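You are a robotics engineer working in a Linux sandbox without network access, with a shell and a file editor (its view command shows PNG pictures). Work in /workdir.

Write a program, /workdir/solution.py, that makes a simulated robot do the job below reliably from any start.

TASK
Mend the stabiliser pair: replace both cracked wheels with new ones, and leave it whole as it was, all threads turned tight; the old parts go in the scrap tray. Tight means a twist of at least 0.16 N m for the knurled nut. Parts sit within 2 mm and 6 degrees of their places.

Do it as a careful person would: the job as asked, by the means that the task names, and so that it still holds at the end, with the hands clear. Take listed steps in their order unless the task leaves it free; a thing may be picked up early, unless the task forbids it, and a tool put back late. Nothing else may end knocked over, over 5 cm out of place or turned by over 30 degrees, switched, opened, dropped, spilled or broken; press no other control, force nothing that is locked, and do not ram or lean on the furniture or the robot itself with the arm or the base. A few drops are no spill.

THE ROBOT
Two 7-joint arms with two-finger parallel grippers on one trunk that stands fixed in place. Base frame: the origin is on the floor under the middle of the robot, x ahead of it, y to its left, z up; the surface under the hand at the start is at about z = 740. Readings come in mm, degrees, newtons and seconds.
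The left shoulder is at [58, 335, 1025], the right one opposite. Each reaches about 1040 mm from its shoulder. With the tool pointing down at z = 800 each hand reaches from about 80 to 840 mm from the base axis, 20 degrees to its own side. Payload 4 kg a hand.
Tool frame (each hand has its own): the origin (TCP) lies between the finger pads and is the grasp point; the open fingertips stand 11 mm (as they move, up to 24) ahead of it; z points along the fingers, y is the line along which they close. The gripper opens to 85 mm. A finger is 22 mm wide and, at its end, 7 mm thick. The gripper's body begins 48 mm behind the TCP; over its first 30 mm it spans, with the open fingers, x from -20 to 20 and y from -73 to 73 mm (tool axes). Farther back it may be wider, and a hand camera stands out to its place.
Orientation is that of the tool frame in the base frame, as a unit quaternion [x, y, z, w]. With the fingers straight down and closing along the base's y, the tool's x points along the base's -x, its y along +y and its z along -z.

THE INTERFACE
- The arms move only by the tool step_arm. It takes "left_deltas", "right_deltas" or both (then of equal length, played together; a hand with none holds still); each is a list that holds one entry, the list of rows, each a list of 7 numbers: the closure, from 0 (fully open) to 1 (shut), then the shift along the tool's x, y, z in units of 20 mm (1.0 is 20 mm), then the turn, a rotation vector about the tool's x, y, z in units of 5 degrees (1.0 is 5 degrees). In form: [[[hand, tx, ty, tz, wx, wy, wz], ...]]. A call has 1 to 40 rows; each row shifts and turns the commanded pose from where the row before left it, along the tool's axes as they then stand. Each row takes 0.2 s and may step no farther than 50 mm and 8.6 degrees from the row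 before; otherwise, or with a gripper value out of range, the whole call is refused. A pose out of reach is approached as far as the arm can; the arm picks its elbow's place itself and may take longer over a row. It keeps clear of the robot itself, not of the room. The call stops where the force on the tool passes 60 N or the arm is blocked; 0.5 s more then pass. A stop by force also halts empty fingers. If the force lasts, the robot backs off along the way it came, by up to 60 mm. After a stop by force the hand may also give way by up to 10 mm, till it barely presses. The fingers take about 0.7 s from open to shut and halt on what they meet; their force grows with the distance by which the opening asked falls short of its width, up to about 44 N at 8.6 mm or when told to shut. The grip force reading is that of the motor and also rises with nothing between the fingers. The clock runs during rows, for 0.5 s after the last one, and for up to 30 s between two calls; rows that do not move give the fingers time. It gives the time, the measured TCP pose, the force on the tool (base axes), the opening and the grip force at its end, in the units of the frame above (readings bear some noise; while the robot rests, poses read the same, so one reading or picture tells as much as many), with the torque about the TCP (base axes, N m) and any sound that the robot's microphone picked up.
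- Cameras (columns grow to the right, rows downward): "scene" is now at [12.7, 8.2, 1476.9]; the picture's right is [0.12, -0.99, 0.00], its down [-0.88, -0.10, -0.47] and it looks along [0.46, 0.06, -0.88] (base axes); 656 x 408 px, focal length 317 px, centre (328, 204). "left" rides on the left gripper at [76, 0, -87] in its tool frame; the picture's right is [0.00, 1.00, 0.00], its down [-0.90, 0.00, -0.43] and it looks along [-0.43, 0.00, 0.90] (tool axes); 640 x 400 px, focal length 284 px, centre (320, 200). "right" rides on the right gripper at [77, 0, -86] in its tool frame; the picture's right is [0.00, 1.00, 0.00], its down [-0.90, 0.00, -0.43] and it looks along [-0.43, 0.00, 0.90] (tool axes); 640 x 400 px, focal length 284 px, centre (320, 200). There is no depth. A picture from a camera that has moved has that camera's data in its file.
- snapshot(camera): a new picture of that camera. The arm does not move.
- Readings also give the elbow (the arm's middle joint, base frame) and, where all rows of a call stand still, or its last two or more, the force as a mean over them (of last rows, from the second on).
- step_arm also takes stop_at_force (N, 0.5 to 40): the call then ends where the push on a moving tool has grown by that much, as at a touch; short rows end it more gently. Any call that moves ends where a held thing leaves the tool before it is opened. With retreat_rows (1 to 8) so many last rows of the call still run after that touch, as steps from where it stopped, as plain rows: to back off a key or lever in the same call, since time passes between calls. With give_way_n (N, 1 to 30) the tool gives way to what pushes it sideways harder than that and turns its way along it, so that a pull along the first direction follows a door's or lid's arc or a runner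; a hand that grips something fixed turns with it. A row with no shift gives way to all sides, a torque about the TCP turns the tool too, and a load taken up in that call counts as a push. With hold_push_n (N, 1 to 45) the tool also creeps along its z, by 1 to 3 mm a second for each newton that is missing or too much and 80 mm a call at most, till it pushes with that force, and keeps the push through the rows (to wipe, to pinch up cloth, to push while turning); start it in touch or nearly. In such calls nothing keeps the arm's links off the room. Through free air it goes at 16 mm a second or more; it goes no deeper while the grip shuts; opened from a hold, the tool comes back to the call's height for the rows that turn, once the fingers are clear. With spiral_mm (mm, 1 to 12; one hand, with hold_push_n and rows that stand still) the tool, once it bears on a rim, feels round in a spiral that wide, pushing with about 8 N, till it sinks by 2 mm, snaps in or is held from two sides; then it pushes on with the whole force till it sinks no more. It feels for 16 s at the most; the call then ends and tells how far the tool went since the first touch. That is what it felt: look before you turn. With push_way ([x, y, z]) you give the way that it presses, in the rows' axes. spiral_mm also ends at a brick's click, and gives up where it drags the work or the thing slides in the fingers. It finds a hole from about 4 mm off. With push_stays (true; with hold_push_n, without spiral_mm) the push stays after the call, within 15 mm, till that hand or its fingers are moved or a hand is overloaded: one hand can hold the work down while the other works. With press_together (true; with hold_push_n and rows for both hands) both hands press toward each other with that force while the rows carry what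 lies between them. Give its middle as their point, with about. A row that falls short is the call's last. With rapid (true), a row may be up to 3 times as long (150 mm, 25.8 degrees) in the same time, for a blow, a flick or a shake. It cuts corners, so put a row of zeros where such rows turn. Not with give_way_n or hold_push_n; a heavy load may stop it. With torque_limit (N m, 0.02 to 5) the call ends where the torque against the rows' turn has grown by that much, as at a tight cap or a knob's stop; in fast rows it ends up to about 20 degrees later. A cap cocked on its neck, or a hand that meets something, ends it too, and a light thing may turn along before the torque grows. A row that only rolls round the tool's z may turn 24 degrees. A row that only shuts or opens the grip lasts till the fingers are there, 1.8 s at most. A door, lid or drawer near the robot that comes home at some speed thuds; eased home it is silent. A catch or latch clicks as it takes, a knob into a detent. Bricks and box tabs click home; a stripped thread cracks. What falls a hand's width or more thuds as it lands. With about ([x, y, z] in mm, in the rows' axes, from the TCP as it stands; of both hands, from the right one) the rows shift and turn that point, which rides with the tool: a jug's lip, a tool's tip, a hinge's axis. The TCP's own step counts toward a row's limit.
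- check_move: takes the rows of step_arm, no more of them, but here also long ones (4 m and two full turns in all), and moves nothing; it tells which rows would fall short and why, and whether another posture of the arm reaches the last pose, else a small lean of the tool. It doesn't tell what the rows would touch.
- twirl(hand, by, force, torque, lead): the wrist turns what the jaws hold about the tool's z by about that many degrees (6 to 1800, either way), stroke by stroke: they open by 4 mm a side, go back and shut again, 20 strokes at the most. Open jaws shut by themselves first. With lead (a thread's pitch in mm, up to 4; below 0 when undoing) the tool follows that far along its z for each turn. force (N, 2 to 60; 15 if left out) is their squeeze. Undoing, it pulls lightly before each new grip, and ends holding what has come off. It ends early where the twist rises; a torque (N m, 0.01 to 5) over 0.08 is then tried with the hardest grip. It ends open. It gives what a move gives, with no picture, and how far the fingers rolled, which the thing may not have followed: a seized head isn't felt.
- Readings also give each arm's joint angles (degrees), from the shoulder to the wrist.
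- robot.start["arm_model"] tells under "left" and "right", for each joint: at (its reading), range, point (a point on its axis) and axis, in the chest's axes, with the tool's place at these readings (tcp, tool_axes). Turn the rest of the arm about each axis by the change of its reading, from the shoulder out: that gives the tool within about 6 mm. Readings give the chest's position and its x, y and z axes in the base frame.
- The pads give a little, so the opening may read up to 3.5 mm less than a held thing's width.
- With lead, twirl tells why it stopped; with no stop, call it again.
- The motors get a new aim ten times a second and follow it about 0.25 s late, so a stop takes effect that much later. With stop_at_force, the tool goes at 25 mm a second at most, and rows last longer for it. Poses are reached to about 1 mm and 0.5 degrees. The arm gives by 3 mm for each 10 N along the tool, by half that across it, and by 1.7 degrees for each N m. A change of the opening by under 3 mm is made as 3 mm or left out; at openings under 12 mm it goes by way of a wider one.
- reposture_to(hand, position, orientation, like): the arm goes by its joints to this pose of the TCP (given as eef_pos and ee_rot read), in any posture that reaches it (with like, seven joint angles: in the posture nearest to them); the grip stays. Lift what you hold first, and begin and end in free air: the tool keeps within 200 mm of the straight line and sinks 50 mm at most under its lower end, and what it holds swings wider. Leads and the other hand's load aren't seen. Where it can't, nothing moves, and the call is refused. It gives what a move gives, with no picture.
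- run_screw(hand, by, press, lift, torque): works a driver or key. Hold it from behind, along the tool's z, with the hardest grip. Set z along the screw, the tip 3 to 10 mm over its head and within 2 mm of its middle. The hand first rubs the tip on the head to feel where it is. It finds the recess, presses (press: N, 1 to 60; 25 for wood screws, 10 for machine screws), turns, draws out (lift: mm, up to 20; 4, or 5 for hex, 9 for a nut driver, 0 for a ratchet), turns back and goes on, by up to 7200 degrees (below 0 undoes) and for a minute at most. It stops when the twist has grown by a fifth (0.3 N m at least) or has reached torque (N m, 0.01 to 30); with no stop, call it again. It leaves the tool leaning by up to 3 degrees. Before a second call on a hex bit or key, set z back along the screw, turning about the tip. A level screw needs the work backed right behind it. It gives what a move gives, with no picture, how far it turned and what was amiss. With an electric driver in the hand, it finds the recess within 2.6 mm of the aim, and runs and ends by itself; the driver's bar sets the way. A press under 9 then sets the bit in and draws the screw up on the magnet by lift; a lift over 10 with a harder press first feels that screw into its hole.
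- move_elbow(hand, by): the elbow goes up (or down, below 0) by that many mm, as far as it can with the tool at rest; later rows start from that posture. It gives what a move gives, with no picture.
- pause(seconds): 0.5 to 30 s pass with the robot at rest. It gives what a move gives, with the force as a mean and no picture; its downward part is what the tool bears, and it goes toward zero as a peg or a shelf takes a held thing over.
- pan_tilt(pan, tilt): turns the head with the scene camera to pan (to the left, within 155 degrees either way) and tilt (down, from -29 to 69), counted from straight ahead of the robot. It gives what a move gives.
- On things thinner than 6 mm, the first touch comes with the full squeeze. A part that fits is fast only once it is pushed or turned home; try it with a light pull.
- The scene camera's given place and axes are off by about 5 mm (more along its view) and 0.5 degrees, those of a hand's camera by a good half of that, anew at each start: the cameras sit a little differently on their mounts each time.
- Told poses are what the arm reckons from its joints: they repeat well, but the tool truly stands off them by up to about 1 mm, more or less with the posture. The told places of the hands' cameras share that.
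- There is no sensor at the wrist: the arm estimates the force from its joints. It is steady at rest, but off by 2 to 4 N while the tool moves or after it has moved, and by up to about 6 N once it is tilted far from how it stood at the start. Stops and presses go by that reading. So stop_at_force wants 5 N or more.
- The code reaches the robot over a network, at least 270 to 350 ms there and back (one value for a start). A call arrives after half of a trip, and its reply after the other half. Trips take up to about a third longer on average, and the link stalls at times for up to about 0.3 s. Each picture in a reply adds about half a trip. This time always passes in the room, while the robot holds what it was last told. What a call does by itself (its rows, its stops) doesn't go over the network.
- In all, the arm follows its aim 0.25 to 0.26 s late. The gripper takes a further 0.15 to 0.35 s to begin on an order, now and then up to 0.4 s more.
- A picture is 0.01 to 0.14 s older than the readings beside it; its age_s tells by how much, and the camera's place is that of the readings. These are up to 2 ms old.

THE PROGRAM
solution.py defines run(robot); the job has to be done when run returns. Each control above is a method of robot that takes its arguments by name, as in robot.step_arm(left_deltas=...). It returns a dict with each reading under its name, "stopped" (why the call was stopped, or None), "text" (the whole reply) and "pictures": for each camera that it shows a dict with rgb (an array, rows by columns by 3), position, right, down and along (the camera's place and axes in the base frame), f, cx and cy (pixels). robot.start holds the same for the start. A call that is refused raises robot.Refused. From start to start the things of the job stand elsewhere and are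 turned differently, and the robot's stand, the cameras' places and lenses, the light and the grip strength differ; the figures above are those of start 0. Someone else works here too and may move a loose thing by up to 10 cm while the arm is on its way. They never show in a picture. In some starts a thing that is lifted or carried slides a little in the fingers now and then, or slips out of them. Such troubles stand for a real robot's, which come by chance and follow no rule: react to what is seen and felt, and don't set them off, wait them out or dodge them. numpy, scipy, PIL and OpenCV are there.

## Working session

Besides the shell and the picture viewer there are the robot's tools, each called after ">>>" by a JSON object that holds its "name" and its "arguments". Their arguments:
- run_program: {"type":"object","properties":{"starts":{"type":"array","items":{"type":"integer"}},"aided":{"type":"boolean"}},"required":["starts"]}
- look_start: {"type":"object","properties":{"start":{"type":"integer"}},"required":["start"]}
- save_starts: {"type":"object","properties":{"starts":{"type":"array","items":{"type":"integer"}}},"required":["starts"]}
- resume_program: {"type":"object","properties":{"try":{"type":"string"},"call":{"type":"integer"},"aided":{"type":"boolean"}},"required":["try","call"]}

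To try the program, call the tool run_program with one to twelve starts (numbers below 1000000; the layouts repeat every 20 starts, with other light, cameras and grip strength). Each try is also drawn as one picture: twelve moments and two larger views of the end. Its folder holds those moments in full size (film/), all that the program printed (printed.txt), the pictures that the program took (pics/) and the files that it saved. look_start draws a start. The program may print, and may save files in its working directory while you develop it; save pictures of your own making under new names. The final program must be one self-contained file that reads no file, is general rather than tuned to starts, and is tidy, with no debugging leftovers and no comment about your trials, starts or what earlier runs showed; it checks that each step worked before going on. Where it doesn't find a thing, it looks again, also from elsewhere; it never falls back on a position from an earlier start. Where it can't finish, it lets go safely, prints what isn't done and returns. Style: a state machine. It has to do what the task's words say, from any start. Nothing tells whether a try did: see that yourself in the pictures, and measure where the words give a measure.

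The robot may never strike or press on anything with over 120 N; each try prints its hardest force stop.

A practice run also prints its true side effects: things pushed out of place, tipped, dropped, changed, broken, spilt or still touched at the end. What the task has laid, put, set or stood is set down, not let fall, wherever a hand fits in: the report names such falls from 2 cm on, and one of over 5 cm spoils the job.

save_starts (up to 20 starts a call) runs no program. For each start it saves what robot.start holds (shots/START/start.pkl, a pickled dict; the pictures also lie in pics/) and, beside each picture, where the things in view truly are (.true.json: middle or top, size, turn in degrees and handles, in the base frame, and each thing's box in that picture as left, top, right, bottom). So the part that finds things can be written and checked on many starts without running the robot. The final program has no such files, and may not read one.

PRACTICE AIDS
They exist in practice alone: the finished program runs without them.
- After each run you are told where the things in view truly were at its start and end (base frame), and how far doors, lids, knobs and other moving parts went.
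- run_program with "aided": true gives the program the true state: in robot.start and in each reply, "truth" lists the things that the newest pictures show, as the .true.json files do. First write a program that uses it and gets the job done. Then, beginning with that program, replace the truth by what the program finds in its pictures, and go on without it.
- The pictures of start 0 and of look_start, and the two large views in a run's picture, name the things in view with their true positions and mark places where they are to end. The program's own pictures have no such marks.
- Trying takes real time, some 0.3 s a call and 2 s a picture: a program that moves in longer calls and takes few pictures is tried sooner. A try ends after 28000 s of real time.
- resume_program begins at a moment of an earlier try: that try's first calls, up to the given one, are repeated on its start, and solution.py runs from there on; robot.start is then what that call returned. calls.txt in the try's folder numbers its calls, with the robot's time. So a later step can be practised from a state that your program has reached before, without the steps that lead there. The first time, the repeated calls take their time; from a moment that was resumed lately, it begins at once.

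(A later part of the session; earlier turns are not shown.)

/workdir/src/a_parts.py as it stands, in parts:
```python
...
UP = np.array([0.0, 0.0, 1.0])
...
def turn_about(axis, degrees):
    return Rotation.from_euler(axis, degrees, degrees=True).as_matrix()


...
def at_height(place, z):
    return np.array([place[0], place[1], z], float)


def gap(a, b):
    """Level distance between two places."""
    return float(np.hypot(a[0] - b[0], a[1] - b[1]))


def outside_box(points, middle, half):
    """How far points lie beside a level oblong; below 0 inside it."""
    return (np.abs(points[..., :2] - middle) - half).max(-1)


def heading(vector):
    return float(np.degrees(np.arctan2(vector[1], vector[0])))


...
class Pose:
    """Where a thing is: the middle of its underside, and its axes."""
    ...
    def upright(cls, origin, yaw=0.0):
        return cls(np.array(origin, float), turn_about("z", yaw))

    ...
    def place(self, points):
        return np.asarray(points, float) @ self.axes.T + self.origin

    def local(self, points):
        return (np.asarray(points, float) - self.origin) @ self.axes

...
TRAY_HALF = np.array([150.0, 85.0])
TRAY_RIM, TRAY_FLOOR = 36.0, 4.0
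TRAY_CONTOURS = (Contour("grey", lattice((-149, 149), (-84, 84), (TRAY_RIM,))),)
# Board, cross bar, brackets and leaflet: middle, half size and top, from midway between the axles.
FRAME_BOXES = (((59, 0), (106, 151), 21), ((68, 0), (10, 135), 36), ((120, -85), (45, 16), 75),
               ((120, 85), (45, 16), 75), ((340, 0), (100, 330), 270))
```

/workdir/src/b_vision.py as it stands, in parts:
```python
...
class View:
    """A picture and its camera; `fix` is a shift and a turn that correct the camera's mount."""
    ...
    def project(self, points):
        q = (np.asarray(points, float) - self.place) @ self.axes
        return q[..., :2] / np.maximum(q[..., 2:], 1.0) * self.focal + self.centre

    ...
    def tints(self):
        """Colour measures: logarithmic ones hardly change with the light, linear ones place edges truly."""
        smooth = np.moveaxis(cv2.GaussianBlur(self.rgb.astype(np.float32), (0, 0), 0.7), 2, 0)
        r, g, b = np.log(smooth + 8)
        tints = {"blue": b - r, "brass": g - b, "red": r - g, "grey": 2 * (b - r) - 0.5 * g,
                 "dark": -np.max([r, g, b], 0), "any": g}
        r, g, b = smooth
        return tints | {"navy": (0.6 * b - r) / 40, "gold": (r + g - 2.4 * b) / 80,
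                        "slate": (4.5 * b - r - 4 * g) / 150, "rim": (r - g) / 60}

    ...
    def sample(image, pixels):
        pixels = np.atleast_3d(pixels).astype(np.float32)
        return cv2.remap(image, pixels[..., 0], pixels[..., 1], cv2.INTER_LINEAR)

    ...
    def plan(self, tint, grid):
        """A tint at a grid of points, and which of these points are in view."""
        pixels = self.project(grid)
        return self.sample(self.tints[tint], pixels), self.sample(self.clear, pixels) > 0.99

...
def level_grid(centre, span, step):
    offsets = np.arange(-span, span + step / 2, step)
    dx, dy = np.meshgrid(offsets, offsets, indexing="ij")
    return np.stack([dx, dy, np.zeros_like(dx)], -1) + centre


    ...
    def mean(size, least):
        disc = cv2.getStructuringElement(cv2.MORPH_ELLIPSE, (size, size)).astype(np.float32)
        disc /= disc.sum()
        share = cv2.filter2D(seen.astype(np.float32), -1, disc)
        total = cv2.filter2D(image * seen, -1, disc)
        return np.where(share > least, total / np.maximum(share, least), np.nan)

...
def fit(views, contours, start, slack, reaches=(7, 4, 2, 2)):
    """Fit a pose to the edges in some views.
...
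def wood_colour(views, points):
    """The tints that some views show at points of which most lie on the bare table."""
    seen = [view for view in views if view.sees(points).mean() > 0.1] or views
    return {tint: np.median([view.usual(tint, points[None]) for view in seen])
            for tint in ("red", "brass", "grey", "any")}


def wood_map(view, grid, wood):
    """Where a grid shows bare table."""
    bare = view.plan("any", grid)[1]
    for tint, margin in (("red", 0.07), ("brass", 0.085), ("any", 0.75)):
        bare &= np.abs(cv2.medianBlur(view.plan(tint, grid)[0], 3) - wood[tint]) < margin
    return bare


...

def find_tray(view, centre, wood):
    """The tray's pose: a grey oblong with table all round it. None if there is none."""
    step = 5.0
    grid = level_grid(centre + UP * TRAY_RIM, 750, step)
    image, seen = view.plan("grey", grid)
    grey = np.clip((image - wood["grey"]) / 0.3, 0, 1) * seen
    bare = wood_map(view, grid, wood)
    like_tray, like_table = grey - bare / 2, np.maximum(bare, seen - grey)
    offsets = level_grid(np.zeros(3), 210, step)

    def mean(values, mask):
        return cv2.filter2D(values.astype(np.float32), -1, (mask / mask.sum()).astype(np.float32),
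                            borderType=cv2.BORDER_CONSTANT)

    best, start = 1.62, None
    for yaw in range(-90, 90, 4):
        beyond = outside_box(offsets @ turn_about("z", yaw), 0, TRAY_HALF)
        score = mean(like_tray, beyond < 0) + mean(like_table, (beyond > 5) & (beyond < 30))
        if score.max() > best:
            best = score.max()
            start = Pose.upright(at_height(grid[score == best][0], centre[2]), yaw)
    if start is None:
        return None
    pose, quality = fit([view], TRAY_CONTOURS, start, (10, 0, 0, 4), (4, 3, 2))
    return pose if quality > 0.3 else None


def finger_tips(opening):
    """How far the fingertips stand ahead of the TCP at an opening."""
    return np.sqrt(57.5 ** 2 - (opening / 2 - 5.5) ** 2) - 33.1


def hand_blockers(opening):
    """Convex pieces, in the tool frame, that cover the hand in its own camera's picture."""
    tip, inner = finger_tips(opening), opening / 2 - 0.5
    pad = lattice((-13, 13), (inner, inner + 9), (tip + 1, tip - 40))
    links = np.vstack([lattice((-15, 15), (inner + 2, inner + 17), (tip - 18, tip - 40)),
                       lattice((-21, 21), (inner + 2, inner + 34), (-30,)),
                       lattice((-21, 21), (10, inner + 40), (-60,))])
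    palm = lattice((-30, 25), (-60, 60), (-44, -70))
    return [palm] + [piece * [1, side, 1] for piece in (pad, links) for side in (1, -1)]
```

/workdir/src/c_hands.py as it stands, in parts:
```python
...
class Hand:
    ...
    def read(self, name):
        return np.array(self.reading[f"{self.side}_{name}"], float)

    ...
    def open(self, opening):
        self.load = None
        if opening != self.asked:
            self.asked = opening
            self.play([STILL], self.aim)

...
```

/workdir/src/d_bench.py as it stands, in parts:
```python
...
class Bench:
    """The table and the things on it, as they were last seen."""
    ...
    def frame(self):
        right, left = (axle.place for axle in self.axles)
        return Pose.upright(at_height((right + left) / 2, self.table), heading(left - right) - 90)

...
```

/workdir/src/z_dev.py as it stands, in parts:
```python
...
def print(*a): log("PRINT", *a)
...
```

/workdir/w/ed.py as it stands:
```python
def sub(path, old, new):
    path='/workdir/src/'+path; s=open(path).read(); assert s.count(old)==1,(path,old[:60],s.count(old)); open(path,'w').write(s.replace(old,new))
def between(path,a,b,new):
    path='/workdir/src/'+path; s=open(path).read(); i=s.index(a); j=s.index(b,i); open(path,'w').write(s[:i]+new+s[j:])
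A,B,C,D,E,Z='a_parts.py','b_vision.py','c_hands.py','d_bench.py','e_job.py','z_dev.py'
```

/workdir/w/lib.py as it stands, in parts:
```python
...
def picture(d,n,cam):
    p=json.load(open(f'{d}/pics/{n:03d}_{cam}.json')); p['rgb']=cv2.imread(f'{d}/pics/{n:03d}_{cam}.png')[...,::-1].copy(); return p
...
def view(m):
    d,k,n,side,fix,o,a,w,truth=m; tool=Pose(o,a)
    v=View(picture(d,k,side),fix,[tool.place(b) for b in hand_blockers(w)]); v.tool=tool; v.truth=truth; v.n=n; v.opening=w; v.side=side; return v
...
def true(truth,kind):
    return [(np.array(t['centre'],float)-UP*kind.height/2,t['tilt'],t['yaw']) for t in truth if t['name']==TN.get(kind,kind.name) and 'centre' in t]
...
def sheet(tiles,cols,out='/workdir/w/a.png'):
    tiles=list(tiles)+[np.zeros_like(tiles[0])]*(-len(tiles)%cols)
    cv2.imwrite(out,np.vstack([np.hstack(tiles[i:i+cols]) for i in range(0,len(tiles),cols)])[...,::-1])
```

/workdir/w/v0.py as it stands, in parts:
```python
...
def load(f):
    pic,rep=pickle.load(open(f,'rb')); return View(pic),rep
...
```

```bash
cd /workdir; cat w/lib.py; python3 - <<'E'
import json,glob,numpy as np
for s in range(20):
    fs=glob.glob(f'shots/{s}/pics/*scene*.true.json')
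    if not fs: print(s,'none'); continue
    t=json.load(open(fs[0]))
    t=t['things'] if isinstance(t,dict) else t
    if s==1:
        for x in t: print(x)
E
```

```text
import pickle,json,glob,time,sys,os
exec(''.join(open('/workdir/src/'+f).read() for f in ('a_parts.py','b_vision.py','c_hands.py','d_bench.py','e_job.py')))
np.set_printoptions(suppress=True,precision=2,linewidth=200)
def picture(d,n,cam):
    p=json.load(open(f'{d}/pics/{n:03d}_{cam}.json')); p['rgb']=cv2.imread(f'{d}/pics/{n:03d}_{cam}.png')[...,::-1].copy(); return p
def metas(d):
    d=glob.glob('/workdir/runs/'+d+'*')[0]; out={}; files=sorted(int(os.path.basename(f).split('_')[0]) for f in glob.glob(d+'/pics/*.png') if 'scene' not in f and '/000_' not in f)
    with open(d+'/views.pkl','rb') as f:
        while True:
            try: m=pickle.load(f)
            except EOFError: return out
            out[m[0]]=(d,files[len(out)])+m
def view(m):
    d,k,n,side,fix,o,a,w,truth=m; tool=Pose(o,a)
    v=View(picture(d,k,side),fix,[tool.place(b) for b in hand_blockers(w)]); v.tool=tool; v.truth=truth; v.n=n; v.opening=w; v.side=side; return v
TN={NEW_WHEEL:'new red wheel'}
def true(truth,kind):
    return [(np.array(t['centre'],float)-UP*kind.height/2,t['tilt'],t['yaw']) for t in truth if t['name']==TN.get(kind,kind.name) and 'centre' in t]
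def tile(v,contours,pose,half=None,size=250,label='',tint=None):
    px=v.project(pose.place(contours[0].points)); c=px.mean(0).astype(int); half=half or int(np.abs(px-c).max()*1.45)+4; s=size/(2*half)
    rgb=v.rgb.astype(np.float32)
    if tint: t=v.tints[tint]; t0=t[np.clip(c[1],0,399),np.clip(c[0],0,639)]; rgb=np.repeat(((t-t0)*100+170)[...,None],3,2).astype(np.float32)
    rgb[...,0]+=30*(1-v.clear)
    im=cv2.resize(cv2.getRectSubPix(rgb,(2*half,2*half),tuple(map(float,c))),(size,size),interpolation=cv2.INTER_CUBIC).clip(0,255).astype(np.uint8)
    for pts in [c.points for c in contours]:
        for u in v.project(pose.place(outline(v,pose,pts)[0]))[::2]: cv2.circle(im,tuple(np.round((u-c+half)*s-.5).astype(int)),1 if size>400 else 0,(0,255,255),-1)
    cv2.putText(im,label,(2,12),0,0.4,(255,255,0)); return im
def sheet(tiles,cols,out='/workdir/w/a.png'):
    tiles=list(tiles)+[np.zeros_like(tiles[0])]*(-len(tiles)%cols)
    cv2.imwrite(out,np.vstack([np.hstack(tiles[i:i+cols]) for i in range(0,len(tiles),cols)])[...,::-1])
{'name': 'new red wheel', 'centre': [325.0, 160.0, 760.0], 'size': [115.0, 115.0, 40.0], 'yaw': -1.0, 'tilt': 0, 'foot_top_z': [740.0, 780.0], 'box': [192, 226, 243, 274]}
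{'name': 'axle collar', 'centre': [395.0, -15.0, 821.0], 'size': [26.0, 26.0, 10.0], 'yaw': -90.0, 'tilt': 0, 'foot_top_z': [816.0, 826.0]}
{'name': 'new red wheel', 'centre': [622.0, 157.0, 760.0], 'size': [115.0, 115.0, 40.0], 'yaw': -119.0, 'tilt': 0, 'foot_top_z': [740.0, 780.0], 'box': [185, 133, 229, 170]}
{'name': 'axle collar', 'centre': [395.0, -185.0, 821.0], 'size': [26.0, 26.0, 10.0], 'yaw': -90.0, 'tilt': 0, 'foot_top_z': [816.0, 826.0]}
{'name': 'knurled nut', 'centre': [395.0, -15.0, 832.0], 'size': [30.0, 30.0, 12.0], 'yaw': -90.0, 'tilt': 0, 'foot_top_z': [826.0, 838.0], 'box': [274, 186, 287, 198]}
{'name': 'end cap', 'centre': [395.0, -15.0, 848.0], 'size': [22.0, 22.0, 19.0], 'yaw': -90.0, 'tilt': 0, 'foot_top_z': [839.0, 858.0], 'box': [275, 183, 285, 194]}
{'name': 'knurled nut', 'centre': [395.0, -185.0, 832.0], 'size': [30.0, 30.0, 12.0], 'yaw': -90.0, 'tilt': 0, 'foot_top_z': [826.0, 838.0], 'box': [344, 171, 357, 183]}
{'name': 'end cap', 'centre': [395.0, -185.0, 848.0], 'size': [22.0, 22.0, 19.0], 'yaw': -90.0, 'tilt': 0, 'foot_top_z': [839.0, 858.0], 'box': [346, 167, 356, 178]}
{'name': 'cracked wheel', 'centre': [395.0, -15.0, 796.0], 'size': [115.0, 115.0, 40.0], 'yaw': -90.0, 'tilt': 0, 'foot_top_z': [776.0, 816.0], 'box': [259, 179, 306, 223]}
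{'name': 'cracked wheel', 'centre': [395.0, -185.0, 796.0], 'size': [115.0, 115.0, 40.0], 'yaw': -90.0, 'tilt': 0, 'foot_top_z': [776.0, 816.0], 'box': [327, 165, 373, 207]}
{'name': 'scrap tray', 'top': [409.0, -482.0, 744.0], 'size': [164.0, 294.0], 'yaw': -118.0}
{'name': 'leaflet', 'centre': [712.0, -161.0, 873.0], 'size': [420.0, 193.0, 265.0], 'yaw': -90.0, 'tilt': 0, 'foot_top_z': [740.0, 1005.0], 'box': [214, 2, 387, 147]}
{'name': 'scrap tray', 'centre': [409.0, -482.0, 758.0], 'size': [170.0, 300.0, 36.0], 'yaw': -118.0, 'tilt': 0, 'foot_top_z': [740.0, 776.0], 'box': [414, 113, 487, 220]}
```

```bash
cd /workdir; ls runs/020_start51/ runs/020_start51/film; ls runs/020_start51/pics | tail -12; grep -n -E "^ *(317|332|340|347|352)\b" runs/020_start51/calls.txt | cut -c1-500; grep -h "the force on the tool changed" -r runs/020_start51/*.txt | tail -3 | cut -c1-400
```

```text
runs/020_start51/:
calls.txt
film
film.png
log.txt
pics
printed.txt
solution.py
views.pkl

runs/020_start51/film:
00_0s.png
01_32s.png
02_68s.png
03_98s.png
04_140s.png
05_203s.png
06_332s.png
07_432s.png
08_571s.png
09_675s.png
10_736s.png
11_854s.png
350_left.json
350_left.png
352_left.json
352_left.png
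354_left.json
354_left.png
363_left.json
363_left.png
377_left.json
377_left.png
385_left.json
385_left.png
317:317 775.3 s step_arm
332:332 802.1 s step_arm
340:340 816.2 s step_arm
347:347 826.9 s step_arm
352:352 844.2 s step_arm
 340 t816 l n17 c1.00 d[20.3, 0.0, 45.7] w0 {'stop_at_force': 7.0} p [459.4, 338.5, 819.2] F [-0.8, 0.1, 1.3] T 0.1 o 35.3 q [9, 40, -7, 102, 28, 57, 32] the force on the tool changed by 
 347 t827 l n17 c1.00 d[20.3, 0.0, 45.7] w0 {'stop_at_force': 7.0} p [401.4, 399.7, 819.3] F [-0.2, -0.3, 2.2] T -0.08 o 35.3 q [1, 36, -5, 112, 27, 51, 30] the force on the tool changed by 
 352 t844 l n40 c1.00 d[48.3, 0.0, 108.8] w0 {'stop_at_force': 7.0} p [389.0, -60.8, 811.0] F [-1.4, -0.9, 2.6] T 0.04 o 35.3 q [51, 53, -20, 78, 37, 72, 35] the force on the tool changed by 
```

```bash
cd /workdir; python3 - <<'E'
import cv2,numpy as np
ims=[cv2.imread(f'runs/020_start51/pics/{n}_left.png') for n in (363,377,385)]
ims.append(cv2.resize(cv2.imread('runs/020_start51/film/11_854s.png'),(640,400)))
cv2.imwrite('w/a.png',np.vstack([np.hstack(ims[:2]),np.hstack(ims[2:])]))
E
```

```text
(no output)
```

View /workdir/w/a.png

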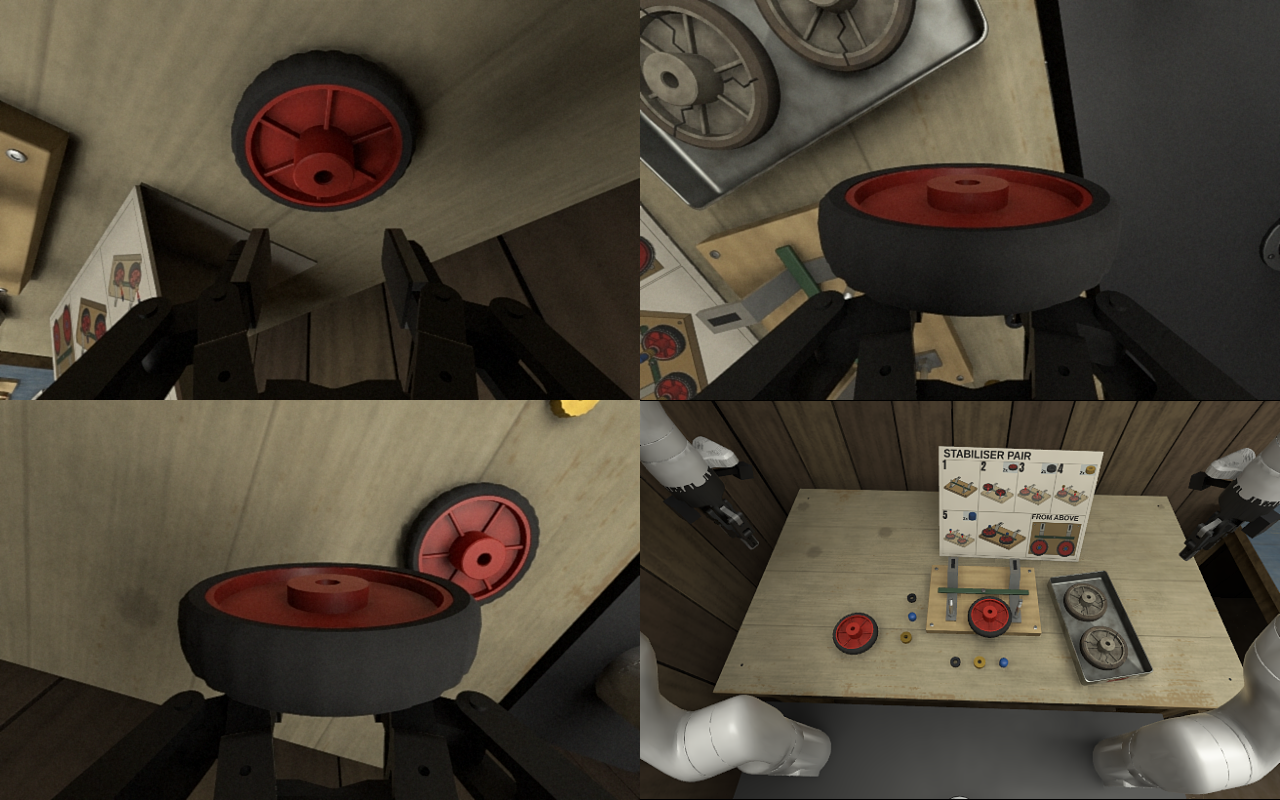

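```bash
cd /workdir; cp solution.py w/sol_020.py; cat > solution.py <<'E'
import numpy as np
def run(robot):
    r=robot.snapshot(camera="left")
    t=r["truth"]; t=t["things"] if isinstance(t,dict) else t
    print(r["left_eef_pos"], [(x["centre"],x["tilt"]) for x in t if x["name"]=="new red wheel"])
E
python3 - <<'E'
import json,glob,numpy as np
for s in range(20):
    fs=glob.glob(f'/workdir/shots/{s}/pics/*scene*.true.json')
    t=json.load(open(fs[0]))
    t=t['things'] if isinstance(t,dict) else t
    c=np.array([x['centre'] for x in t if x['name']=='end cap'])
    m=c.mean(0) if len(c)==2 else c[0]*np.nan
    L=[x for x in t if x['name']=='leaflet']
    W=[(np.array(x['centre'])-m)[:2].round().tolist() for x in t if x['name']=='new red wheel']
    print(s,m[:2],[((np.array(x['centre'])-m)[:2].tolist(),x['size'],x['yaw']) for x in L],W)
E
```

```text
0 [395.  50.] [([318.0, 97.0], [420.0, 193.0, 265.0], -90.0)] [[-97.0, 256.0], [38.0, 442.0]]
1 [ 395. -100.] [([317.0, -61.0], [420.0, 193.0, 265.0], -90.0)] [[-70.0, 260.0], [227.0, 257.0]]
2 [495.   0.] [([348.0, -1.0], [420.0, 193.0, 265.0], -80.0)] [[-124.0, 270.0], [113.0, 271.0]]
3 [445. -50.] [] [[-83.0, 284.0], [148.0, 314.0]]
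4 [ 395. -100.] [([347.0, 40.0], [420.0, 193.0, 265.0], -91.0)] [[-101.0, 315.0], [118.0, 278.0]]
5 [395.  50.] [] [[-57.0, 383.0], [171.0, 334.0]]
6 [395.  50.] [([375.0, -22.0], [420.0, 193.0, 265.0], -93.0)] [[-111.0, 271.0], [67.0, 303.0]]
7 [445.   0.] [([331.0, 2.0], [420.0, 193.0, 265.0], -106.0)] [[-100.0, 356.0], [119.0, 382.0]]
8 [445.   0.] [([346.0, -5.0], [420.0, 193.0, 265.0], -81.0)] [[-88.0, 337.0], [105.0, 288.0]]
9 [595.   0.] [] [[-93.0, 398.0], [106.0, 314.0]]
10 [445.   0.] [] [[-71.0, 376.0], [118.0, 301.0]]
11 [395. -50.] [([303.0, -82.0], [420.0, 193.0, 265.0], -91.0)] [[-55.0, 332.0], [292.0, 259.0]]
12 [445. -50.] [([363.0, 14.0], [420.0, 193.0, 265.0], -90.0)] [[-112.0, 253.0], [178.0, 395.0]]
13 [445. -50.] [([319.0, 132.0], [420.0, 193.0, 265.0], -90.0)] [[-138.0, 272.0], [57.0, 247.0]]
14 [395. 100.] [] [[-92.0, 285.0], [90.0, 329.0]]
15 [395. -50.] [([352.0, 127.0], [420.0, 193.0, 265.0], -85.0)] [[-116.0, 267.0], [82.0, 357.0]]
16 [445.   0.] [] [[-12.0, 309.0], [169.0, 283.0]]
17 [445.  50.] [] [[71.0, 258.0], [72.0, 447.0]]
18 [395. -50.] [([372.0, 140.0], [420.0, 193.0, 265.0], -88.0)] [[55.0, 381.0], [152.0, 223.0]]
19 [445.  50.] [] [[-68.0, 350.0], [126.0, 426.0]]
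```

>>> {"name": "resume_program", "arguments": {"try": "020_start51", "call": 326, "aided": true}}

```text
start 51: the program crashed; ended at 789 s after 1 calls; force stops 0; side effects: stab wheel1 is still touched; picture: runs/021_start51/film.png
truly, at the start (base frame, mm): new red wheel middle [340.0, 282.0, 760.0], turned 149.0 degrees; axle collar middle [395.0, 35.0, 821.0], turned -90.0 degrees; new red wheel middle [687.0, 209.0, 760.0], turned 8.0 degrees; axle collar middle [395.0, -135.0, 821.0], turned -90.0 degrees; knurled nut middle [395.0, 35.0, 832.0], turned -90.0 degrees; end cap middle [395.0, 35.0, 848.0], turned -90.0 degrees; knurled nut middle [395.0, -135.0, 832.0], turned -90.0 degrees; end cap middle [395.0, -135.0, 848.0], turned -90.0 degrees; cracked wheel middle [395.0, 35.0, 796.0], turned -90.0 degrees; cracked wheel middle [395.0, -135.0, 796.0], turned -90.0 degrees; scrap tray top [383.0, -343.0, 744.0], turned -80.0 degrees; scrap tray middle [383.0, -343.0, 758.0], turned -80.0 degrees; leaflet middle [698.0, -132.0, 873.0], turned -91.0 degrees
truly, at the end (base frame, mm): new red wheel middle [340.0, 282.0, 760.0], turned 149.0 degrees; axle collar middle [455.0, 149.0, 745.0], turned -75.0 degrees; new red wheel middle [484.0, 218.0, 885.0], turned 10.0 degrees; axle collar middle [272.0, 20.0, 745.0], turned -47.0 degrees; knurled nut middle [334.0, 151.0, 746.0], turned -118.0 degrees; end cap middle [395.0, 141.0, 749.0], turned 85.0 degrees; knurled nut middle [272.0, -41.0, 746.0], turned 29.0 degrees; end cap middle [273.0, -101.0, 749.0], turned -73.0 degrees; cracked wheel middle [317.0, -353.0, 764.0], turned 155.0 degrees; cracked wheel middle [450.0, -331.0, 764.0], turned -120.0 degrees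; scrap tray top [383.0, -343.0, 744.0], turned -80.0 degrees; scrap tray middle [383.0, -343.0, 758.0], turned -80.0 degrees; leaflet middle [698.0, -132.0, 873.0], turned -91.0 degrees
Traceback (most recent call last):
  File "solution.py", line 5, in run
    print(r["left_eef_pos"], [(x["centre"],x["tilt"]) for x in t if x["name"]=="new red wheel"])
          ~^^^^^^^^^^^^^^^^
KeyError: 'left_eef_pos'
```

```bash
cd /workdir; cat > solution.py <<'E'
def run(robot):
    r=robot.snapshot(camera="left")
    t=r["truth"]; t=t["things"] if isinstance(t,dict) else t
    print([(x["centre"],x["tilt"]) for x in t if x["name"]=="new red wheel"])
E
```

```text
(no output)
```

>>> {"name": "resume_program", "arguments": {"try": "020_start51", "call": 326, "aided": true}}

```text
start 51: the program ran to its end; ended at 789 s after 1 calls; force stops 0; side effects: stab wheel1 is still touched; picture: runs/022_start51/film.png
truly, at the start (base frame, mm): new red wheel middle [340.0, 282.0, 760.0], turned 149.0 degrees; axle collar middle [395.0, 35.0, 821.0], turned -90.0 degrees; new red wheel middle [687.0, 209.0, 760.0], turned 8.0 degrees; axle collar middle [395.0, -135.0, 821.0], turned -90.0 degrees; knurled nut middle [395.0, 35.0, 832.0], turned -90.0 degrees; end cap middle [395.0, 35.0, 848.0], turned -90.0 degrees; knurled nut middle [395.0, -135.0, 832.0], turned -90.0 degrees; end cap middle [395.0, -135.0, 848.0], turned -90.0 degrees; cracked wheel middle [395.0, 35.0, 796.0], turned -90.0 degrees; cracked wheel middle [395.0, -135.0, 796.0], turned -90.0 degrees; scrap tray top [383.0, -343.0, 744.0], turned -80.0 degrees; scrap tray middle [383.0, -343.0, 758.0], turned -80.0 degrees; leaflet middle [698.0, -132.0, 873.0], turned -91.0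 degrees
truly, at the end (base frame, mm): new red wheel middle [340.0, 282.0, 760.0], turned 149.0 degrees; axle collar middle [455.0, 149.0, 745.0], turned -75.0 degrees; new red wheel middle [484.0, 218.0, 885.0], turned 10.0 degrees; axle collar middle [272.0, 20.0, 745.0], turned -47.0 degrees; knurled nut middle [334.0, 151.0, 746.0], turned -118.0 degrees; end cap middle [395.0, 141.0, 749.0], turned 85.0 degrees; knurled nut middle [272.0, -41.0, 746.0], turned 29.0 degrees; end cap middle [273.0, -101.0, 749.0], turned -73.0 degrees; cracked wheel middle [317.0, -353.0, 764.0], turned 155.0 degrees; cracked wheel middle [450.0, -331.0, 764.0], turned -120.0 degrees; scrap tray top [383.0, -343.0, 744.0], turned -80.0 degrees; scrap tray middle [383.0, -343.0, 758.0], turned -80.0 degrees; leaflet middle [698.0, -132.0, 873.0], turned -91.0 degrees
[([340.0, 282.0, 760.0], 0), ([484.0, 218.0, 885.0], 24)]
```

>>> {"name": "resume_program", "arguments": {"try": "020_start51", "call": 327, "aided": true}}

```text
start 51: the program ran to its end; ended at 796 s after 1 calls; force stops 0; side effects: stab wheel1 is still touched; picture: runs/023_start51/film.png
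truly, at the start (base frame, mm): new red wheel middle [340.0, 282.0, 760.0], turned 149.0 degrees; axle collar middle [395.0, 35.0, 821.0], turned -90.0 degrees; new red wheel middle [687.0, 209.0, 760.0], turned 8.0 degrees; axle collar middle [395.0, -135.0, 821.0], turned -90.0 degrees; knurled nut middle [395.0, 35.0, 832.0], turned -90.0 degrees; end cap middle [395.0, 35.0, 848.0], turned -90.0 degrees; knurled nut middle [395.0, -135.0, 832.0], turned -90.0 degrees; end cap middle [395.0, -135.0, 848.0], turned -90.0 degrees; cracked wheel middle [395.0, 35.0, 796.0], turned -90.0 degrees; cracked wheel middle [395.0, -135.0, 796.0], turned -90.0 degrees; scrap tray top [383.0, -343.0, 744.0], turned -80.0 degrees; scrap tray middle [383.0, -343.0, 758.0], turned -80.0 degrees; leaflet middle [698.0, -132.0, 873.0], turned -91.0 degrees
truly, at the end (base frame, mm): new red wheel middle [340.0, 282.0, 760.0], turned 149.0 degrees; axle collar middle [455.0, 149.0, 745.0], turned -75.0 degrees; new red wheel middle [265.0, -214.0, 897.0], turned 156.0 degrees; axle collar middle [272.0, 20.0, 745.0], turned -47.0 degrees; knurled nut middle [334.0, 151.0, 746.0], turned -118.0 degrees; end cap middle [395.0, 141.0, 749.0], turned 85.0 degrees; knurled nut middle [272.0, -41.0, 746.0], turned 29.0 degrees; end cap middle [273.0, -101.0, 749.0], turned -73.0 degrees; cracked wheel middle [317.0, -353.0, 764.0], turned 155.0 degrees; cracked wheel middle [450.0, -331.0, 764.0], turned -120.0 degrees; scrap tray top [383.0, -343.0, 744.0], turned -80.0 degrees; scrap tray middle [383.0, -343.0, 758.0], turned -80.0 degrees; leaflet middle [698.0, -132.0, 873.0], turned -91.0 degrees
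[([340.0, 282.0, 760.0], 0), ([265.0, -214.0, 897.0], 81)]
```

```bash
cd /workdir; cat w/tray.py; ls runs | tail -30; ls runs/020_start52/pics | grep scene | head; python3 - <<'E'
import json,glob,numpy as np,pickle
L={}
for f in glob.glob('/workdir/shots/*/pics/*.true.json'):
    s=int(f.split('/')[3])%20
    t=json.load(open(f)); t=t['things'] if isinstance(t,dict) else t
    for x in t:
        if x['name']=='leaflet': L[s]=(x['centre'],x['yaw'])
for f in glob.glob('/workdir/runs/*/views.pkl'):
    s=int(f.split('/')[3].split('start')[1])%20
    if s in L: continue
    with open(f,'rb') as h:
        while True:
            try: m=pickle.load(h)
            except Exception: break
            for x in m[-1]:
                if x['name']=='leaflet' and 'centre' in x: L[s]=(x['centre'],x['yaw'])
print(sorted(L.items())); pickle.dump(L,open('/workdir/w/leaflets.pkl','wb'))
E
```

```text
exec(open('/workdir/w/lib.py').read())
from multiprocessing import Pool
LAY={}
for k in range(20):
    t=json.load(open(glob.glob(f'/workdir/shots/{k}/pics/*scene.true.json')[0])); t=t['things'] if isinstance(t,dict) else t
    tr=[x for x in t if x['name']=='scrap tray' and 'centre' in x]; c=sorted([x['centre'] for x in t if x['name']=='end cap'],key=lambda c:c[1])
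    LAY[k]=(tr[0]['centre'] if tr else [511,-324,758],c)
def scores(view,centre,wood):
    step=5.0
    grid = level_grid(centre + UP * TRAY_RIM, 750, step)
    image, seen = view.plan("grey", grid)
    grey = np.clip((image - wood["grey"]) / 0.3, 0, 1) * seen
    bare=wood_map(view, grid, wood); table = np.maximum(bare, seen - grey); grey=grey-bare/2
    offsets = level_grid(np.zeros(3), 210, step); S=[]
    def mean(values, mask): return cv2.filter2D(values.astype(np.float32), -1, (mask / mask.sum()).astype(np.float32),borderType=cv2.BORDER_CONSTANT)
    for yaw in range(-90, 90, 4):
        beyond = outside_box(offsets @ turn_about("z", yaw), 0, TRAY_HALF)
        S.append(mean(grey, beyond < 0) + mean(table, (beyond > 5) & (beyond < 30)))
    return grid,np.max(S,0)
def one(f):
    d=os.path.dirname(os.path.dirname(f)); n=int(os.path.basename(f).split('_')[0]); s=int(d.split('start')[1])%20
    tray,c=LAY[s]; b=Bench(np.array(c[0],float),np.array(c[1],float)); v=View(picture(d,n,'scene')); wood=wood_colour([v],b.bare_points)
    grid,S=scores(v,b.frame.origin,wood); dist=np.hypot(grid[...,0]-tray[0],grid[...,1]-tray[1])
    t=find_tray(v,b.frame.origin,wood)
    q=fit([v],TRAY_CONTOURS,t,(10,0,0,4),(2,))[1] if t else 0
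    return f[14:],S[dist<130].max(),S[dist>180].max(),q,gap(t.origin,tray) if t else -1
if __name__=='__main__':
    fs=[f for f in sorted(sum((glob.glob(f'/workdir/runs/{a}*/pics/*_scene.png') for a in sys.argv[1:]),[])) if '/000_' not in f]
    R=Pool(os.cpu_count()).map(one,fs); X=np.array([r[1:] for r in R]); print(len(R))
    for i,nm in enumerate('true false q err'.split()): print(nm,np.percentile(X[:,i],[0,2,10,50,90,98,100]))
    for r in sorted(R,key=lambda r:r[1])[:4]+sorted(R,key=lambda r:-r[2])[:3]+sorted(R,key=lambda r:r[3])[:4]: print(r[0],np.array(r[1:]))
    print('bad',[(r[0][:20],round(r[-1])) for r in R if not 0<=r[-1]<30][:30])
018_start19
018_start26
018_start3
019_start40
019_start41
019_start42
019_start43
019_start44
019_start45
019_start46
019_start47
019_start48
019_start49
019_start50
019_start51
020_start43
020_start50
020_start51
020_start52
020_start53
020_start54
020_start55
020_start56
020_start57
020_start58
020_start59
020_start69
021_start51
022_start51
023_start51
000_scene.json
000_scene.png
008_scene.json
008_scene.png
062_scene.json
062_scene.png
064_scene.json
064_scene.png
189_scene.json
189_scene.png
[(0, ([713.0, 147.0, 873.0], -90.0)), (1, ([712.0, -161.0, 873.0], -90.0)), (2, ([843.0, -1.0, 873.0], -80.0)), (3, ([822.0, -46.0, 873.0], -86.0)), (4, ([742.0, -60.0, 873.0], -91.0)), (5, ([738.0, 46.0, 873.0], -79.0)), (6, ([770.0, 28.0, 873.0], -93.0)), (7, ([776.0, 2.0, 873.0], -106.0)), (8, ([791.0, -5.0, 873.0], -81.0)), (9, ([954.0, -91.0, 873.0], -83.0)), (10, ([753.0, 145.0, 873.0], -91.0)), (11, ([698.0, -132.0, 873.0], -91.0)), (12, ([808.0, -36.0, 873.0], -90.0)), (13, ([764.0, 82.0, 873.0], -90.0)), (14, ([718.0, 222.0, 873.0], -89.0)), (15, ([747.0, 77.0, 873.0], -85.0)), (16, ([834.0, 13.0, 873.0], -90.0)), (17, ([777.0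, 97.0, 873.0], -93.0)), (18, ([767.0, 90.0, 873.0], -88.0)), (19, ([772.0, 157.0, 873.0], -91.0))]
```

```bash
cd /workdir; cat > w/t22.py <<'E'
exec(open('/workdir/w/lib.py').read())
L=pickle.load(open('/workdir/w/leaflets.pkl','rb'))
tiles=[]
for d in sorted(glob.glob('/workdir/runs/019*')+glob.glob('/workdir/runs/020_start5[2-9]')):
    s=int(d.split('start')[1])%20
    n=sorted(int(os.path.basename(f).split('_')[0]) for f in glob.glob(d+'/pics/*_scene.png'))[2]
    v=View(picture(d,n,'scene')); c,yaw=L[s]; P=Pose.upright([c[0],c[1],740],yaw+90)
    g=P.place(level_grid(np.zeros(3),400,3.0))[::-1,::-1]
    im=np.dstack([v.sample(v.rgb[...,k].astype(np.float32),v.project(g)) for k in range(3)]).astype(np.uint8).copy()
    cv2.rectangle(im,(133-70,133-32),(133+70,133+32),(255,0,0),1); cv2.putText(im,str(s),(2,12),0,0.5,(255,255,0))
    tiles.append(im[:200])
sheet(tiles,5)
E
python3 w/t22.py
```

```text
(no output)
```

View /workdir/w/a.png

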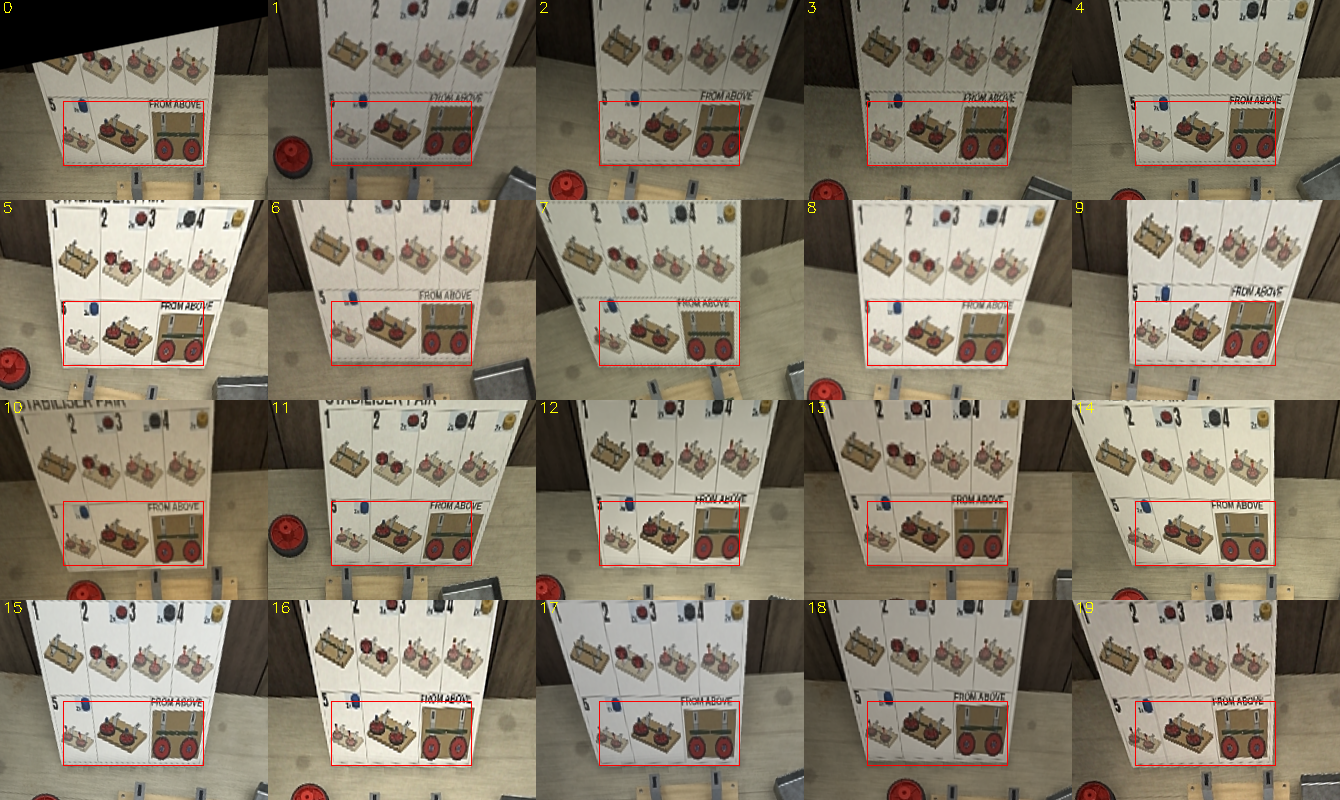

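```bash
cd /workdir; cat > w/e1.py <<'E'
exec(open('w/ed.py').read())
between(B,'def find_tray(','def finger_tips(','''def find_oblong(grid, inside, around, half, least):
    """The pose of an oblong that one map of a grid fills and another surrounds. None if there is none."""
    offsets = level_grid(np.zeros(3), 250, gap(grid[0, 0], grid[0, 1]))

    def mean(values, mask):
        return cv2.filter2D(values.astype(np.float32), -1, (mask / mask.sum()).astype(np.float32),
                            borderType=cv2.BORDER_CONSTANT)

    best, pose = least, None
    for yaw in range(-90, 90, 4):
        beyond = outside_box(offsets @ turn_about("z", yaw), 0, half)
        score = mean(inside, beyond < 0) + mean(around, (beyond > 5) & (beyond < 30))
        if score.max() > best:
            best = score.max()
            pose = Pose.upright(grid[score == best][0], yaw)
    return pose


def find_tray(view, frame, wood):
    """The tray's pose: a grey oblong with table all round it. None if there is none."""
    grid = level_grid(frame.place(UP * TRAY_RIM), 750, 5.0)
    image, seen = view.plan("grey", grid)
    grey = np.clip((image - wood["grey"]) / 0.3, 0, 1) * seen
    bare = wood_map(view, grid, wood)
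    start = find_oblong(grid, grey - bare / 2, np.maximum(bare, seen - grey), TRAY_HALF, 1.62)
    if start is None:
        return None
    start.origin[2] -= TRAY_RIM
    pose, quality = fit([view], TRAY_CONTOURS, start, (10, 0, 0, 4), (4, 3, 2))
    return pose if quality > 0.3 else None


def find_leaflet(view, frame, wood):
    """The pose of the leaflet that stands behind the frame, from its pale foot. None if there is none."""
    grid = level_grid(frame.place([270, 0, 0]), 450, 5.0)
    (light, seen), (brass, _) = view.plan("any", grid), view.plan("brass", grid)
    pale = seen & (light > wood["any"] - 0.1) & (brass < wood["brass"] - 0.07)
    foot = find_oblong(grid, pale, 2 * wood_map(view, grid, wood) - pale, (25, LEAFLET_HALF[1]), 1.0)
    return foot and Pose(foot.place([LEAFLET_HALF[0] - 25, 0, 0]), foot.axes)


''')
sub(A,'''# Board, cross bar, brackets and leaflet: middle, half size and top, from midway between the axles.
FRAME_BOXES = (((59, 0), (106, 151), 21), ((68, 0), (10, 135), 36), ((120, -85), (45, 16), 75),
               ((120, 85), (45, 16), 75), ((340, 0), (100, 330), 270))''','''LEAFLET_HALF, LEAFLET_TOP = np.array([97.0, 210.0]), 270.0
# Board, cross bar and brackets: middle, half size and top, from midway between the axles.
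FRAME_BOXES = (((59, 0), (106, 151), 21), ((68, 0), (10, 135), 36), ((120, -85), (45, 16), 75),
               ((120, 85), (45, 16), 75))''')
E
python3 w/e1.py
cat > w/leaf.py <<'E'
exec(open('/workdir/w/lib.py').read())
from multiprocessing import Pool
L=pickle.load(open('/workdir/w/leaflets.pkl','rb'))
LAY={}
for k in range(20):
    t=json.load(open(glob.glob(f'/workdir/shots/{k}/pics/*scene.true.json')[0])); t=t['things'] if isinstance(t,dict) else t
    LAY[k]=sorted([x['centre'] for x in t if x['name']=='end cap'],key=lambda c:c[1])
_fo=find_oblong
def find_oblong(grid,inside,around,half,least):
    global SC
    p=_fo(grid,inside,around,half,-9)
    b=outside_box(p.local(grid),0,half); SC=inside[b<0].mean(),around[(b>5)&(b<30)].mean()
    return p
def one(f):
    d=os.path.dirname(os.path.dirname(f)); n=int(os.path.basename(f).split('_')[0]); s=int(d.split('start')[1])%20
    c=LAY[s]; b=Bench(np.array(c[0],float),np.array(c[1],float)); v=View(picture(d,n,'scene')); wood=wood_colour([v],b.bare_points)
    p=find_leaflet(v,b.frame,wood); T=Pose.upright(at_height(L[s][0],740),L[s][1]+90)
    return (f[14:],*T.local(p.origin)[:2],heading(p.axes[:,0])-L[s][1]-90,*SC,sum(SC))
if __name__=='__main__':
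    fs=[]
    for a in sys.argv[1:]:
        for d in sorted(glob.glob(f'/workdir/runs/{a}*')):
            x=sorted(glob.glob(d+'/pics/*_scene.png'))
            if len(x)>2: fs.append(x[2])
    R=Pool(os.cpu_count()).map(one,fs); X=np.array([r[1:] for r in R]); print(len(R))
    for i,nm in enumerate('dx dy yaw in around sum'.split()): print(nm,np.percentile(X[:,i],[0,2,10,50,90,98,100]))
    for r in sorted(R,key=lambda r:-np.hypot(r[1],r[2]))[:8]+sorted(R,key=lambda r:r[-1])[:4]: print(r[0],np.array(r[1:]))
E
time python3 w/leaf.py 015 016 017 018 019 020
```

```text
46
dx [-434.23 -434.23 -380.03   -7.69   15.99   50.67  223.96]
dy [-404.   -393.88 -363.67  144.41  316.89  384.02  384.02]
yaw [-100.   -91.9  -90.    -2.     0.     1.1    2. ]
in [0.   0.   0.   0.56 0.71 0.77 0.77]
around [1.23 1.25 1.38 1.57 2.   2.   2.  ]
sum [1.92 1.92 1.99 2.   2.12 2.16 2.28]
019_start50/pics/063_scene.png [-349.75 -363.67   -1.      0.      2.      2.  ]
020_start50/pics/063_scene.png [-349.75 -363.67   -1.      0.      2.      2.  ]
019_start40/pics/063_scene.png [-263. -404.  -90.    0.    2.    2.]
016_start24/pics/059_scene.png [-390.58 -259.37   -1.      0.      2.      2.  ]
015_start20/pics/059_scene.png [-263. -384.  -90.    0.    2.    2.]
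019_start41/pics/063_scene.png [-262.  374.  -90.    0.    2.    2.]
019_start43/pics/063_scene.png [-434.23 -116.51   -6.      0.      2.      2.  ]
020_start43/pics/063_scene.png [-434.23 -116.51   -6.      0.      2.      2.  ]
020_start53/pics/063_scene.png [ 7.96 75.49 -2.    0.68  1.23  1.92]
017_start4/pics/004_scene.png [-186.91  279.78  -89.      0.      1.92    1.92]
017_start19/pics/004_scene.png [-235.15   72.85  -57.      0.      1.94    1.94]
019_start42/pics/062_scene.png [-234.02  360.11 -100.      0.      1.98    1.98]
real	0m13.726s
user	0m24.279s
sys	0m0.670s
```

```bash
cd /workdir; python3 - <<'E'
exec(open('w/ed.py').read())
between(B,'    grid = level_grid(frame.place([270, 0, 0])','    return foot and','''    grid = level_grid(frame.place([270, 0, 0]), 450, 5.0)
    (light, seen), (brass, _) = view.plan("any", grid), view.plan("brass", grid)
    pale = seen & (light > wood["any"] - 0.1) & (brass < wood["brass"] - 0.07)
    bare = wood_map(view, grid, wood)
    foot = find_oblong(grid, pale / 2 - bare, bare, (25, LEAFLET_HALF[1]), 0.5)
''')
E
time python3 w/leaf.py 015 016 017 018 019 020
```

```text
46
dx [-332.35  -42.28   -6.      6.71   19.67  171.52  202.91]
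dy [-32.32 -26.86  -7.25   1.12  13.52  21.1   25.66]
yaw [-89.  -25.1  -2.    1.    2.5   3.7  10. ]
in [-0.26 -0.11  0.05  0.25  0.29  0.31  0.45]
around [0.36 0.46 0.62 0.68 0.73 0.74 0.75]
sum [0.48 0.49 0.74 0.9  0.97 0.98 0.99]
017_start4/pics/004_scene.png [-332.35   17.2   -89.      0.      0.48    0.48]
020_start55/pics/062_scene.png [202.91 -32.32  -7.     0.45   0.36   0.81]
016_start27/pics/058_scene.png [168.04  -3.34  10.    -0.02   0.74   0.73]
020_start52/pics/062_scene.png [ 60.48 -26.25 -18.    -0.26   0.75   0.49]
018_start17/pics/063_scene.png [29.63  7.05  1.    0.07  0.74  0.81]
017_start19/pics/004_scene.png [ 9.51 25.66 -1.    0.19  0.49  0.67]
015_start37/pics/058_scene.png [19.38 11.52  1.    0.24  0.67  0.92]
019_start41/pics/063_scene.png [19.96  8.51  2.    0.27  0.62  0.9 ]
017_start4/pics/004_scene.png [-332.35   17.2   -89.      0.      0.48    0.48]
020_start52/pics/062_scene.png [ 60.48 -26.25 -18.    -0.26   0.75   0.49]
019_start42/pics/062_scene.png [16.51 -9.51  0.   -0.09  0.67  0.58]
017_start19/pics/004_scene.png [ 9.51 25.66 -1.    0.19  0.49  0.67]
real	0m13.521s
user	0m24.010s
sys	0m0.690s
```

```bash
cd /workdir; python3 - <<'E'
exec(open('w/ed.py').read())
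between(B,'def find_oblong(','def finger_tips(','''def find_tray(view, centre, wood):
    """The tray's pose: a grey oblong with table all round it. None if there is none."""
    step = 5.0
    grid = level_grid(centre + UP * TRAY_RIM, 750, step)
    image, seen = view.plan("grey", grid)
    grey = np.clip((image - wood["grey"]) / 0.3, 0, 1) * seen
    bare = wood_map(view, grid, wood)
    like_tray, like_table = grey - bare / 2, np.maximum(bare, seen - grey)
    offsets = level_grid(np.zeros(3), 210, step)

    def mean(values, mask):
        return cv2.filter2D(values.astype(np.float32), -1, (mask / mask.sum()).astype(np.float32),
                            borderType=cv2.BORDER_CONSTANT)

    best, start = 1.62, None
    for yaw in range(-90, 90, 4):
        beyond = outside_box(offsets @ turn_about("z", yaw), 0, TRAY_HALF)
        score = mean(like_tray, beyond < 0) + mean(like_table, (beyond > 5) & (beyond < 30))
        if score.max() > best:
            best = score.max()
            start = Pose.upright(at_height(grid[score == best][0], centre[2]), yaw)
    if start is None:
        return None
    pose, quality = fit([view], TRAY_CONTOURS, start, (10, 0, 0, 4), (4, 3, 2))
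    return pose if quality > 0.3 else None


def find_leaflet(view, frame):
    """The pose of the leaflet behind the frame, whose face is paler than what borders it. None if unseen."""
    def border(margin):
        depth, half = LEAFLET_HALF + margin
        sides = [np.linspace([-depth, side, 0], [0, side, LEAFLET_TOP], 15) for side in (-half, half)]
        return np.vstack([*sides, np.linspace(sides[0][0], sides[1][0], 30)])

    places = level_grid(frame.place([340, 0, 0]), 240, 6.0).reshape(-1, 1, 3)
    best, pose = 0.05, None
    for yaw in range(-30, 31, 3):
        axes = frame.axes @ turn_about("z", yaw)
        (inner, _), (outer, seen) = (view.plan("pale", places + border(each) @ axes.T) for each in (-8, 8))
        score = np.mean(np.clip(inner - outer, -0.3, 0.3) * seen, 1)
        if score.max() > best:
            best, pose = score.max(), Pose(places[score.argmax(), 0], axes)
    return pose


''')
sub(B,'"dark": -np.max([r, g, b], 0), "any": g}','"dark": -np.max([r, g, b], 0), "pale": b, "any": g}')
sub(A,'np.array([97.0, 210.0]), 270.0','np.array([97.0, 210.0]), 265.0')
E
cat > w/leaf.py <<'E'
exec(open('/workdir/w/lib.py').read())
import inspect
src=open('/workdir/src/b_vision.py').read(); src=src[src.index('def find_leaflet'):src.index('def finger_tips')].replace('return pose','return pose,best'); exec(src)
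from multiprocessing import Pool
L=pickle.load(open('/workdir/w/leaflets.pkl','rb'))
LAY={}
for k in range(20):
    t=json.load(open(glob.glob(f'/workdir/shots/{k}/pics/*scene.true.json')[0])); t=t['things'] if isinstance(t,dict) else t
    LAY[k]=sorted([x['centre'] for x in t if x['name']=='end cap'],key=lambda c:c[1])
def one(f):
    d=os.path.dirname(os.path.dirname(f)); n=int(os.path.basename(f).split('_')[0]); s=int(d.split('start')[1])%20
    c=LAY[s]; b=Bench(np.array(c[0],float),np.array(c[1],float)); v=View(picture(d,n,'scene'))
    t0=time.process_time(); p,sc=find_leaflet(v,b.frame); t0=time.process_time()-t0; T=Pose.upright(at_height(L[s][0],740),L[s][1]+90)
    return (f[14:],*T.local(p.origin)[:2],heading(p.axes[:,0])-L[s][1]-90,t0,sc)
if __name__=='__main__':
    fs=[]
    for a in sys.argv[1:]:
        for d in sorted(glob.glob(f'/workdir/runs/{a}*')):
            x=sorted(glob.glob(d+'/pics/*_scene.png'))
            if len(x)>3: fs+=x[1:4]
    R=Pool(os.cpu_count()).map(one,fs); X=np.array([r[1:] for r in R]); print(len(R))
    for i,nm in enumerate('dx dy yaw time score'.split()): print(nm,np.percentile(X[:,i],[0,2,10,50,90,98,100]))
    for r in sorted(R,key=lambda r:-np.hypot(r[1],r[2]))[:8]+sorted(R,key=lambda r:r[-1])[:4]: print(r[0],np.array(r[1:]))
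E
time python3 w/leaf.py 00 01 020
```

```text
198
dx [-17.93 -14.43  -9.88   5.13  16.18  20.55  27.  ]
dy [-15.94 -14.52  -8.     0.     7.    11.8   24.94]
yaw [-3. -2. -1.  0.  1.  2.  2.]
time [1.25 1.3  1.82 2.98 3.44 3.67 3.82]
score [0.26 0.26 0.27 0.29 0.3  0.3  0.3 ]
012_start13/pics/005_scene.png [27.    6.    0.    3.3   0.29]
019_start49/pics/008_scene.png [ 2.05 24.94 -1.    3.66  0.29]
019_start49/pics/063_scene.png [ 2.05 24.94 -1.    3.4   0.29]
019_start49/pics/065_scene.png [ 2.05 24.94 -1.    3.16  0.29]
013_start17/pics/005_scene.png [20.55 -9.94  0.    3.11  0.3 ]
013_start17/pics/059_scene.png [20.55 -9.94  0.    2.98  0.29]
013_start17/pics/061_scene.png [20.55 -9.94  0.    3.11  0.29]
018_start17/pics/008_scene.png [20.55 -9.94  0.    2.77  0.3 ]
019_start40/pics/063_scene.png [ 4.   -7.    0.    3.13  0.26]
019_start40/pics/065_scene.png [ 4.   -7.    0.    2.48  0.26]
016_start27/pics/005_scene.png [ -4.79 -15.94   1.     3.28   0.26]
019_start40/pics/008_scene.png [ 4.   -7.    0.    2.91  0.26]
real	4m55.259s
user	8m48.015s
sys	0m41.645s
```

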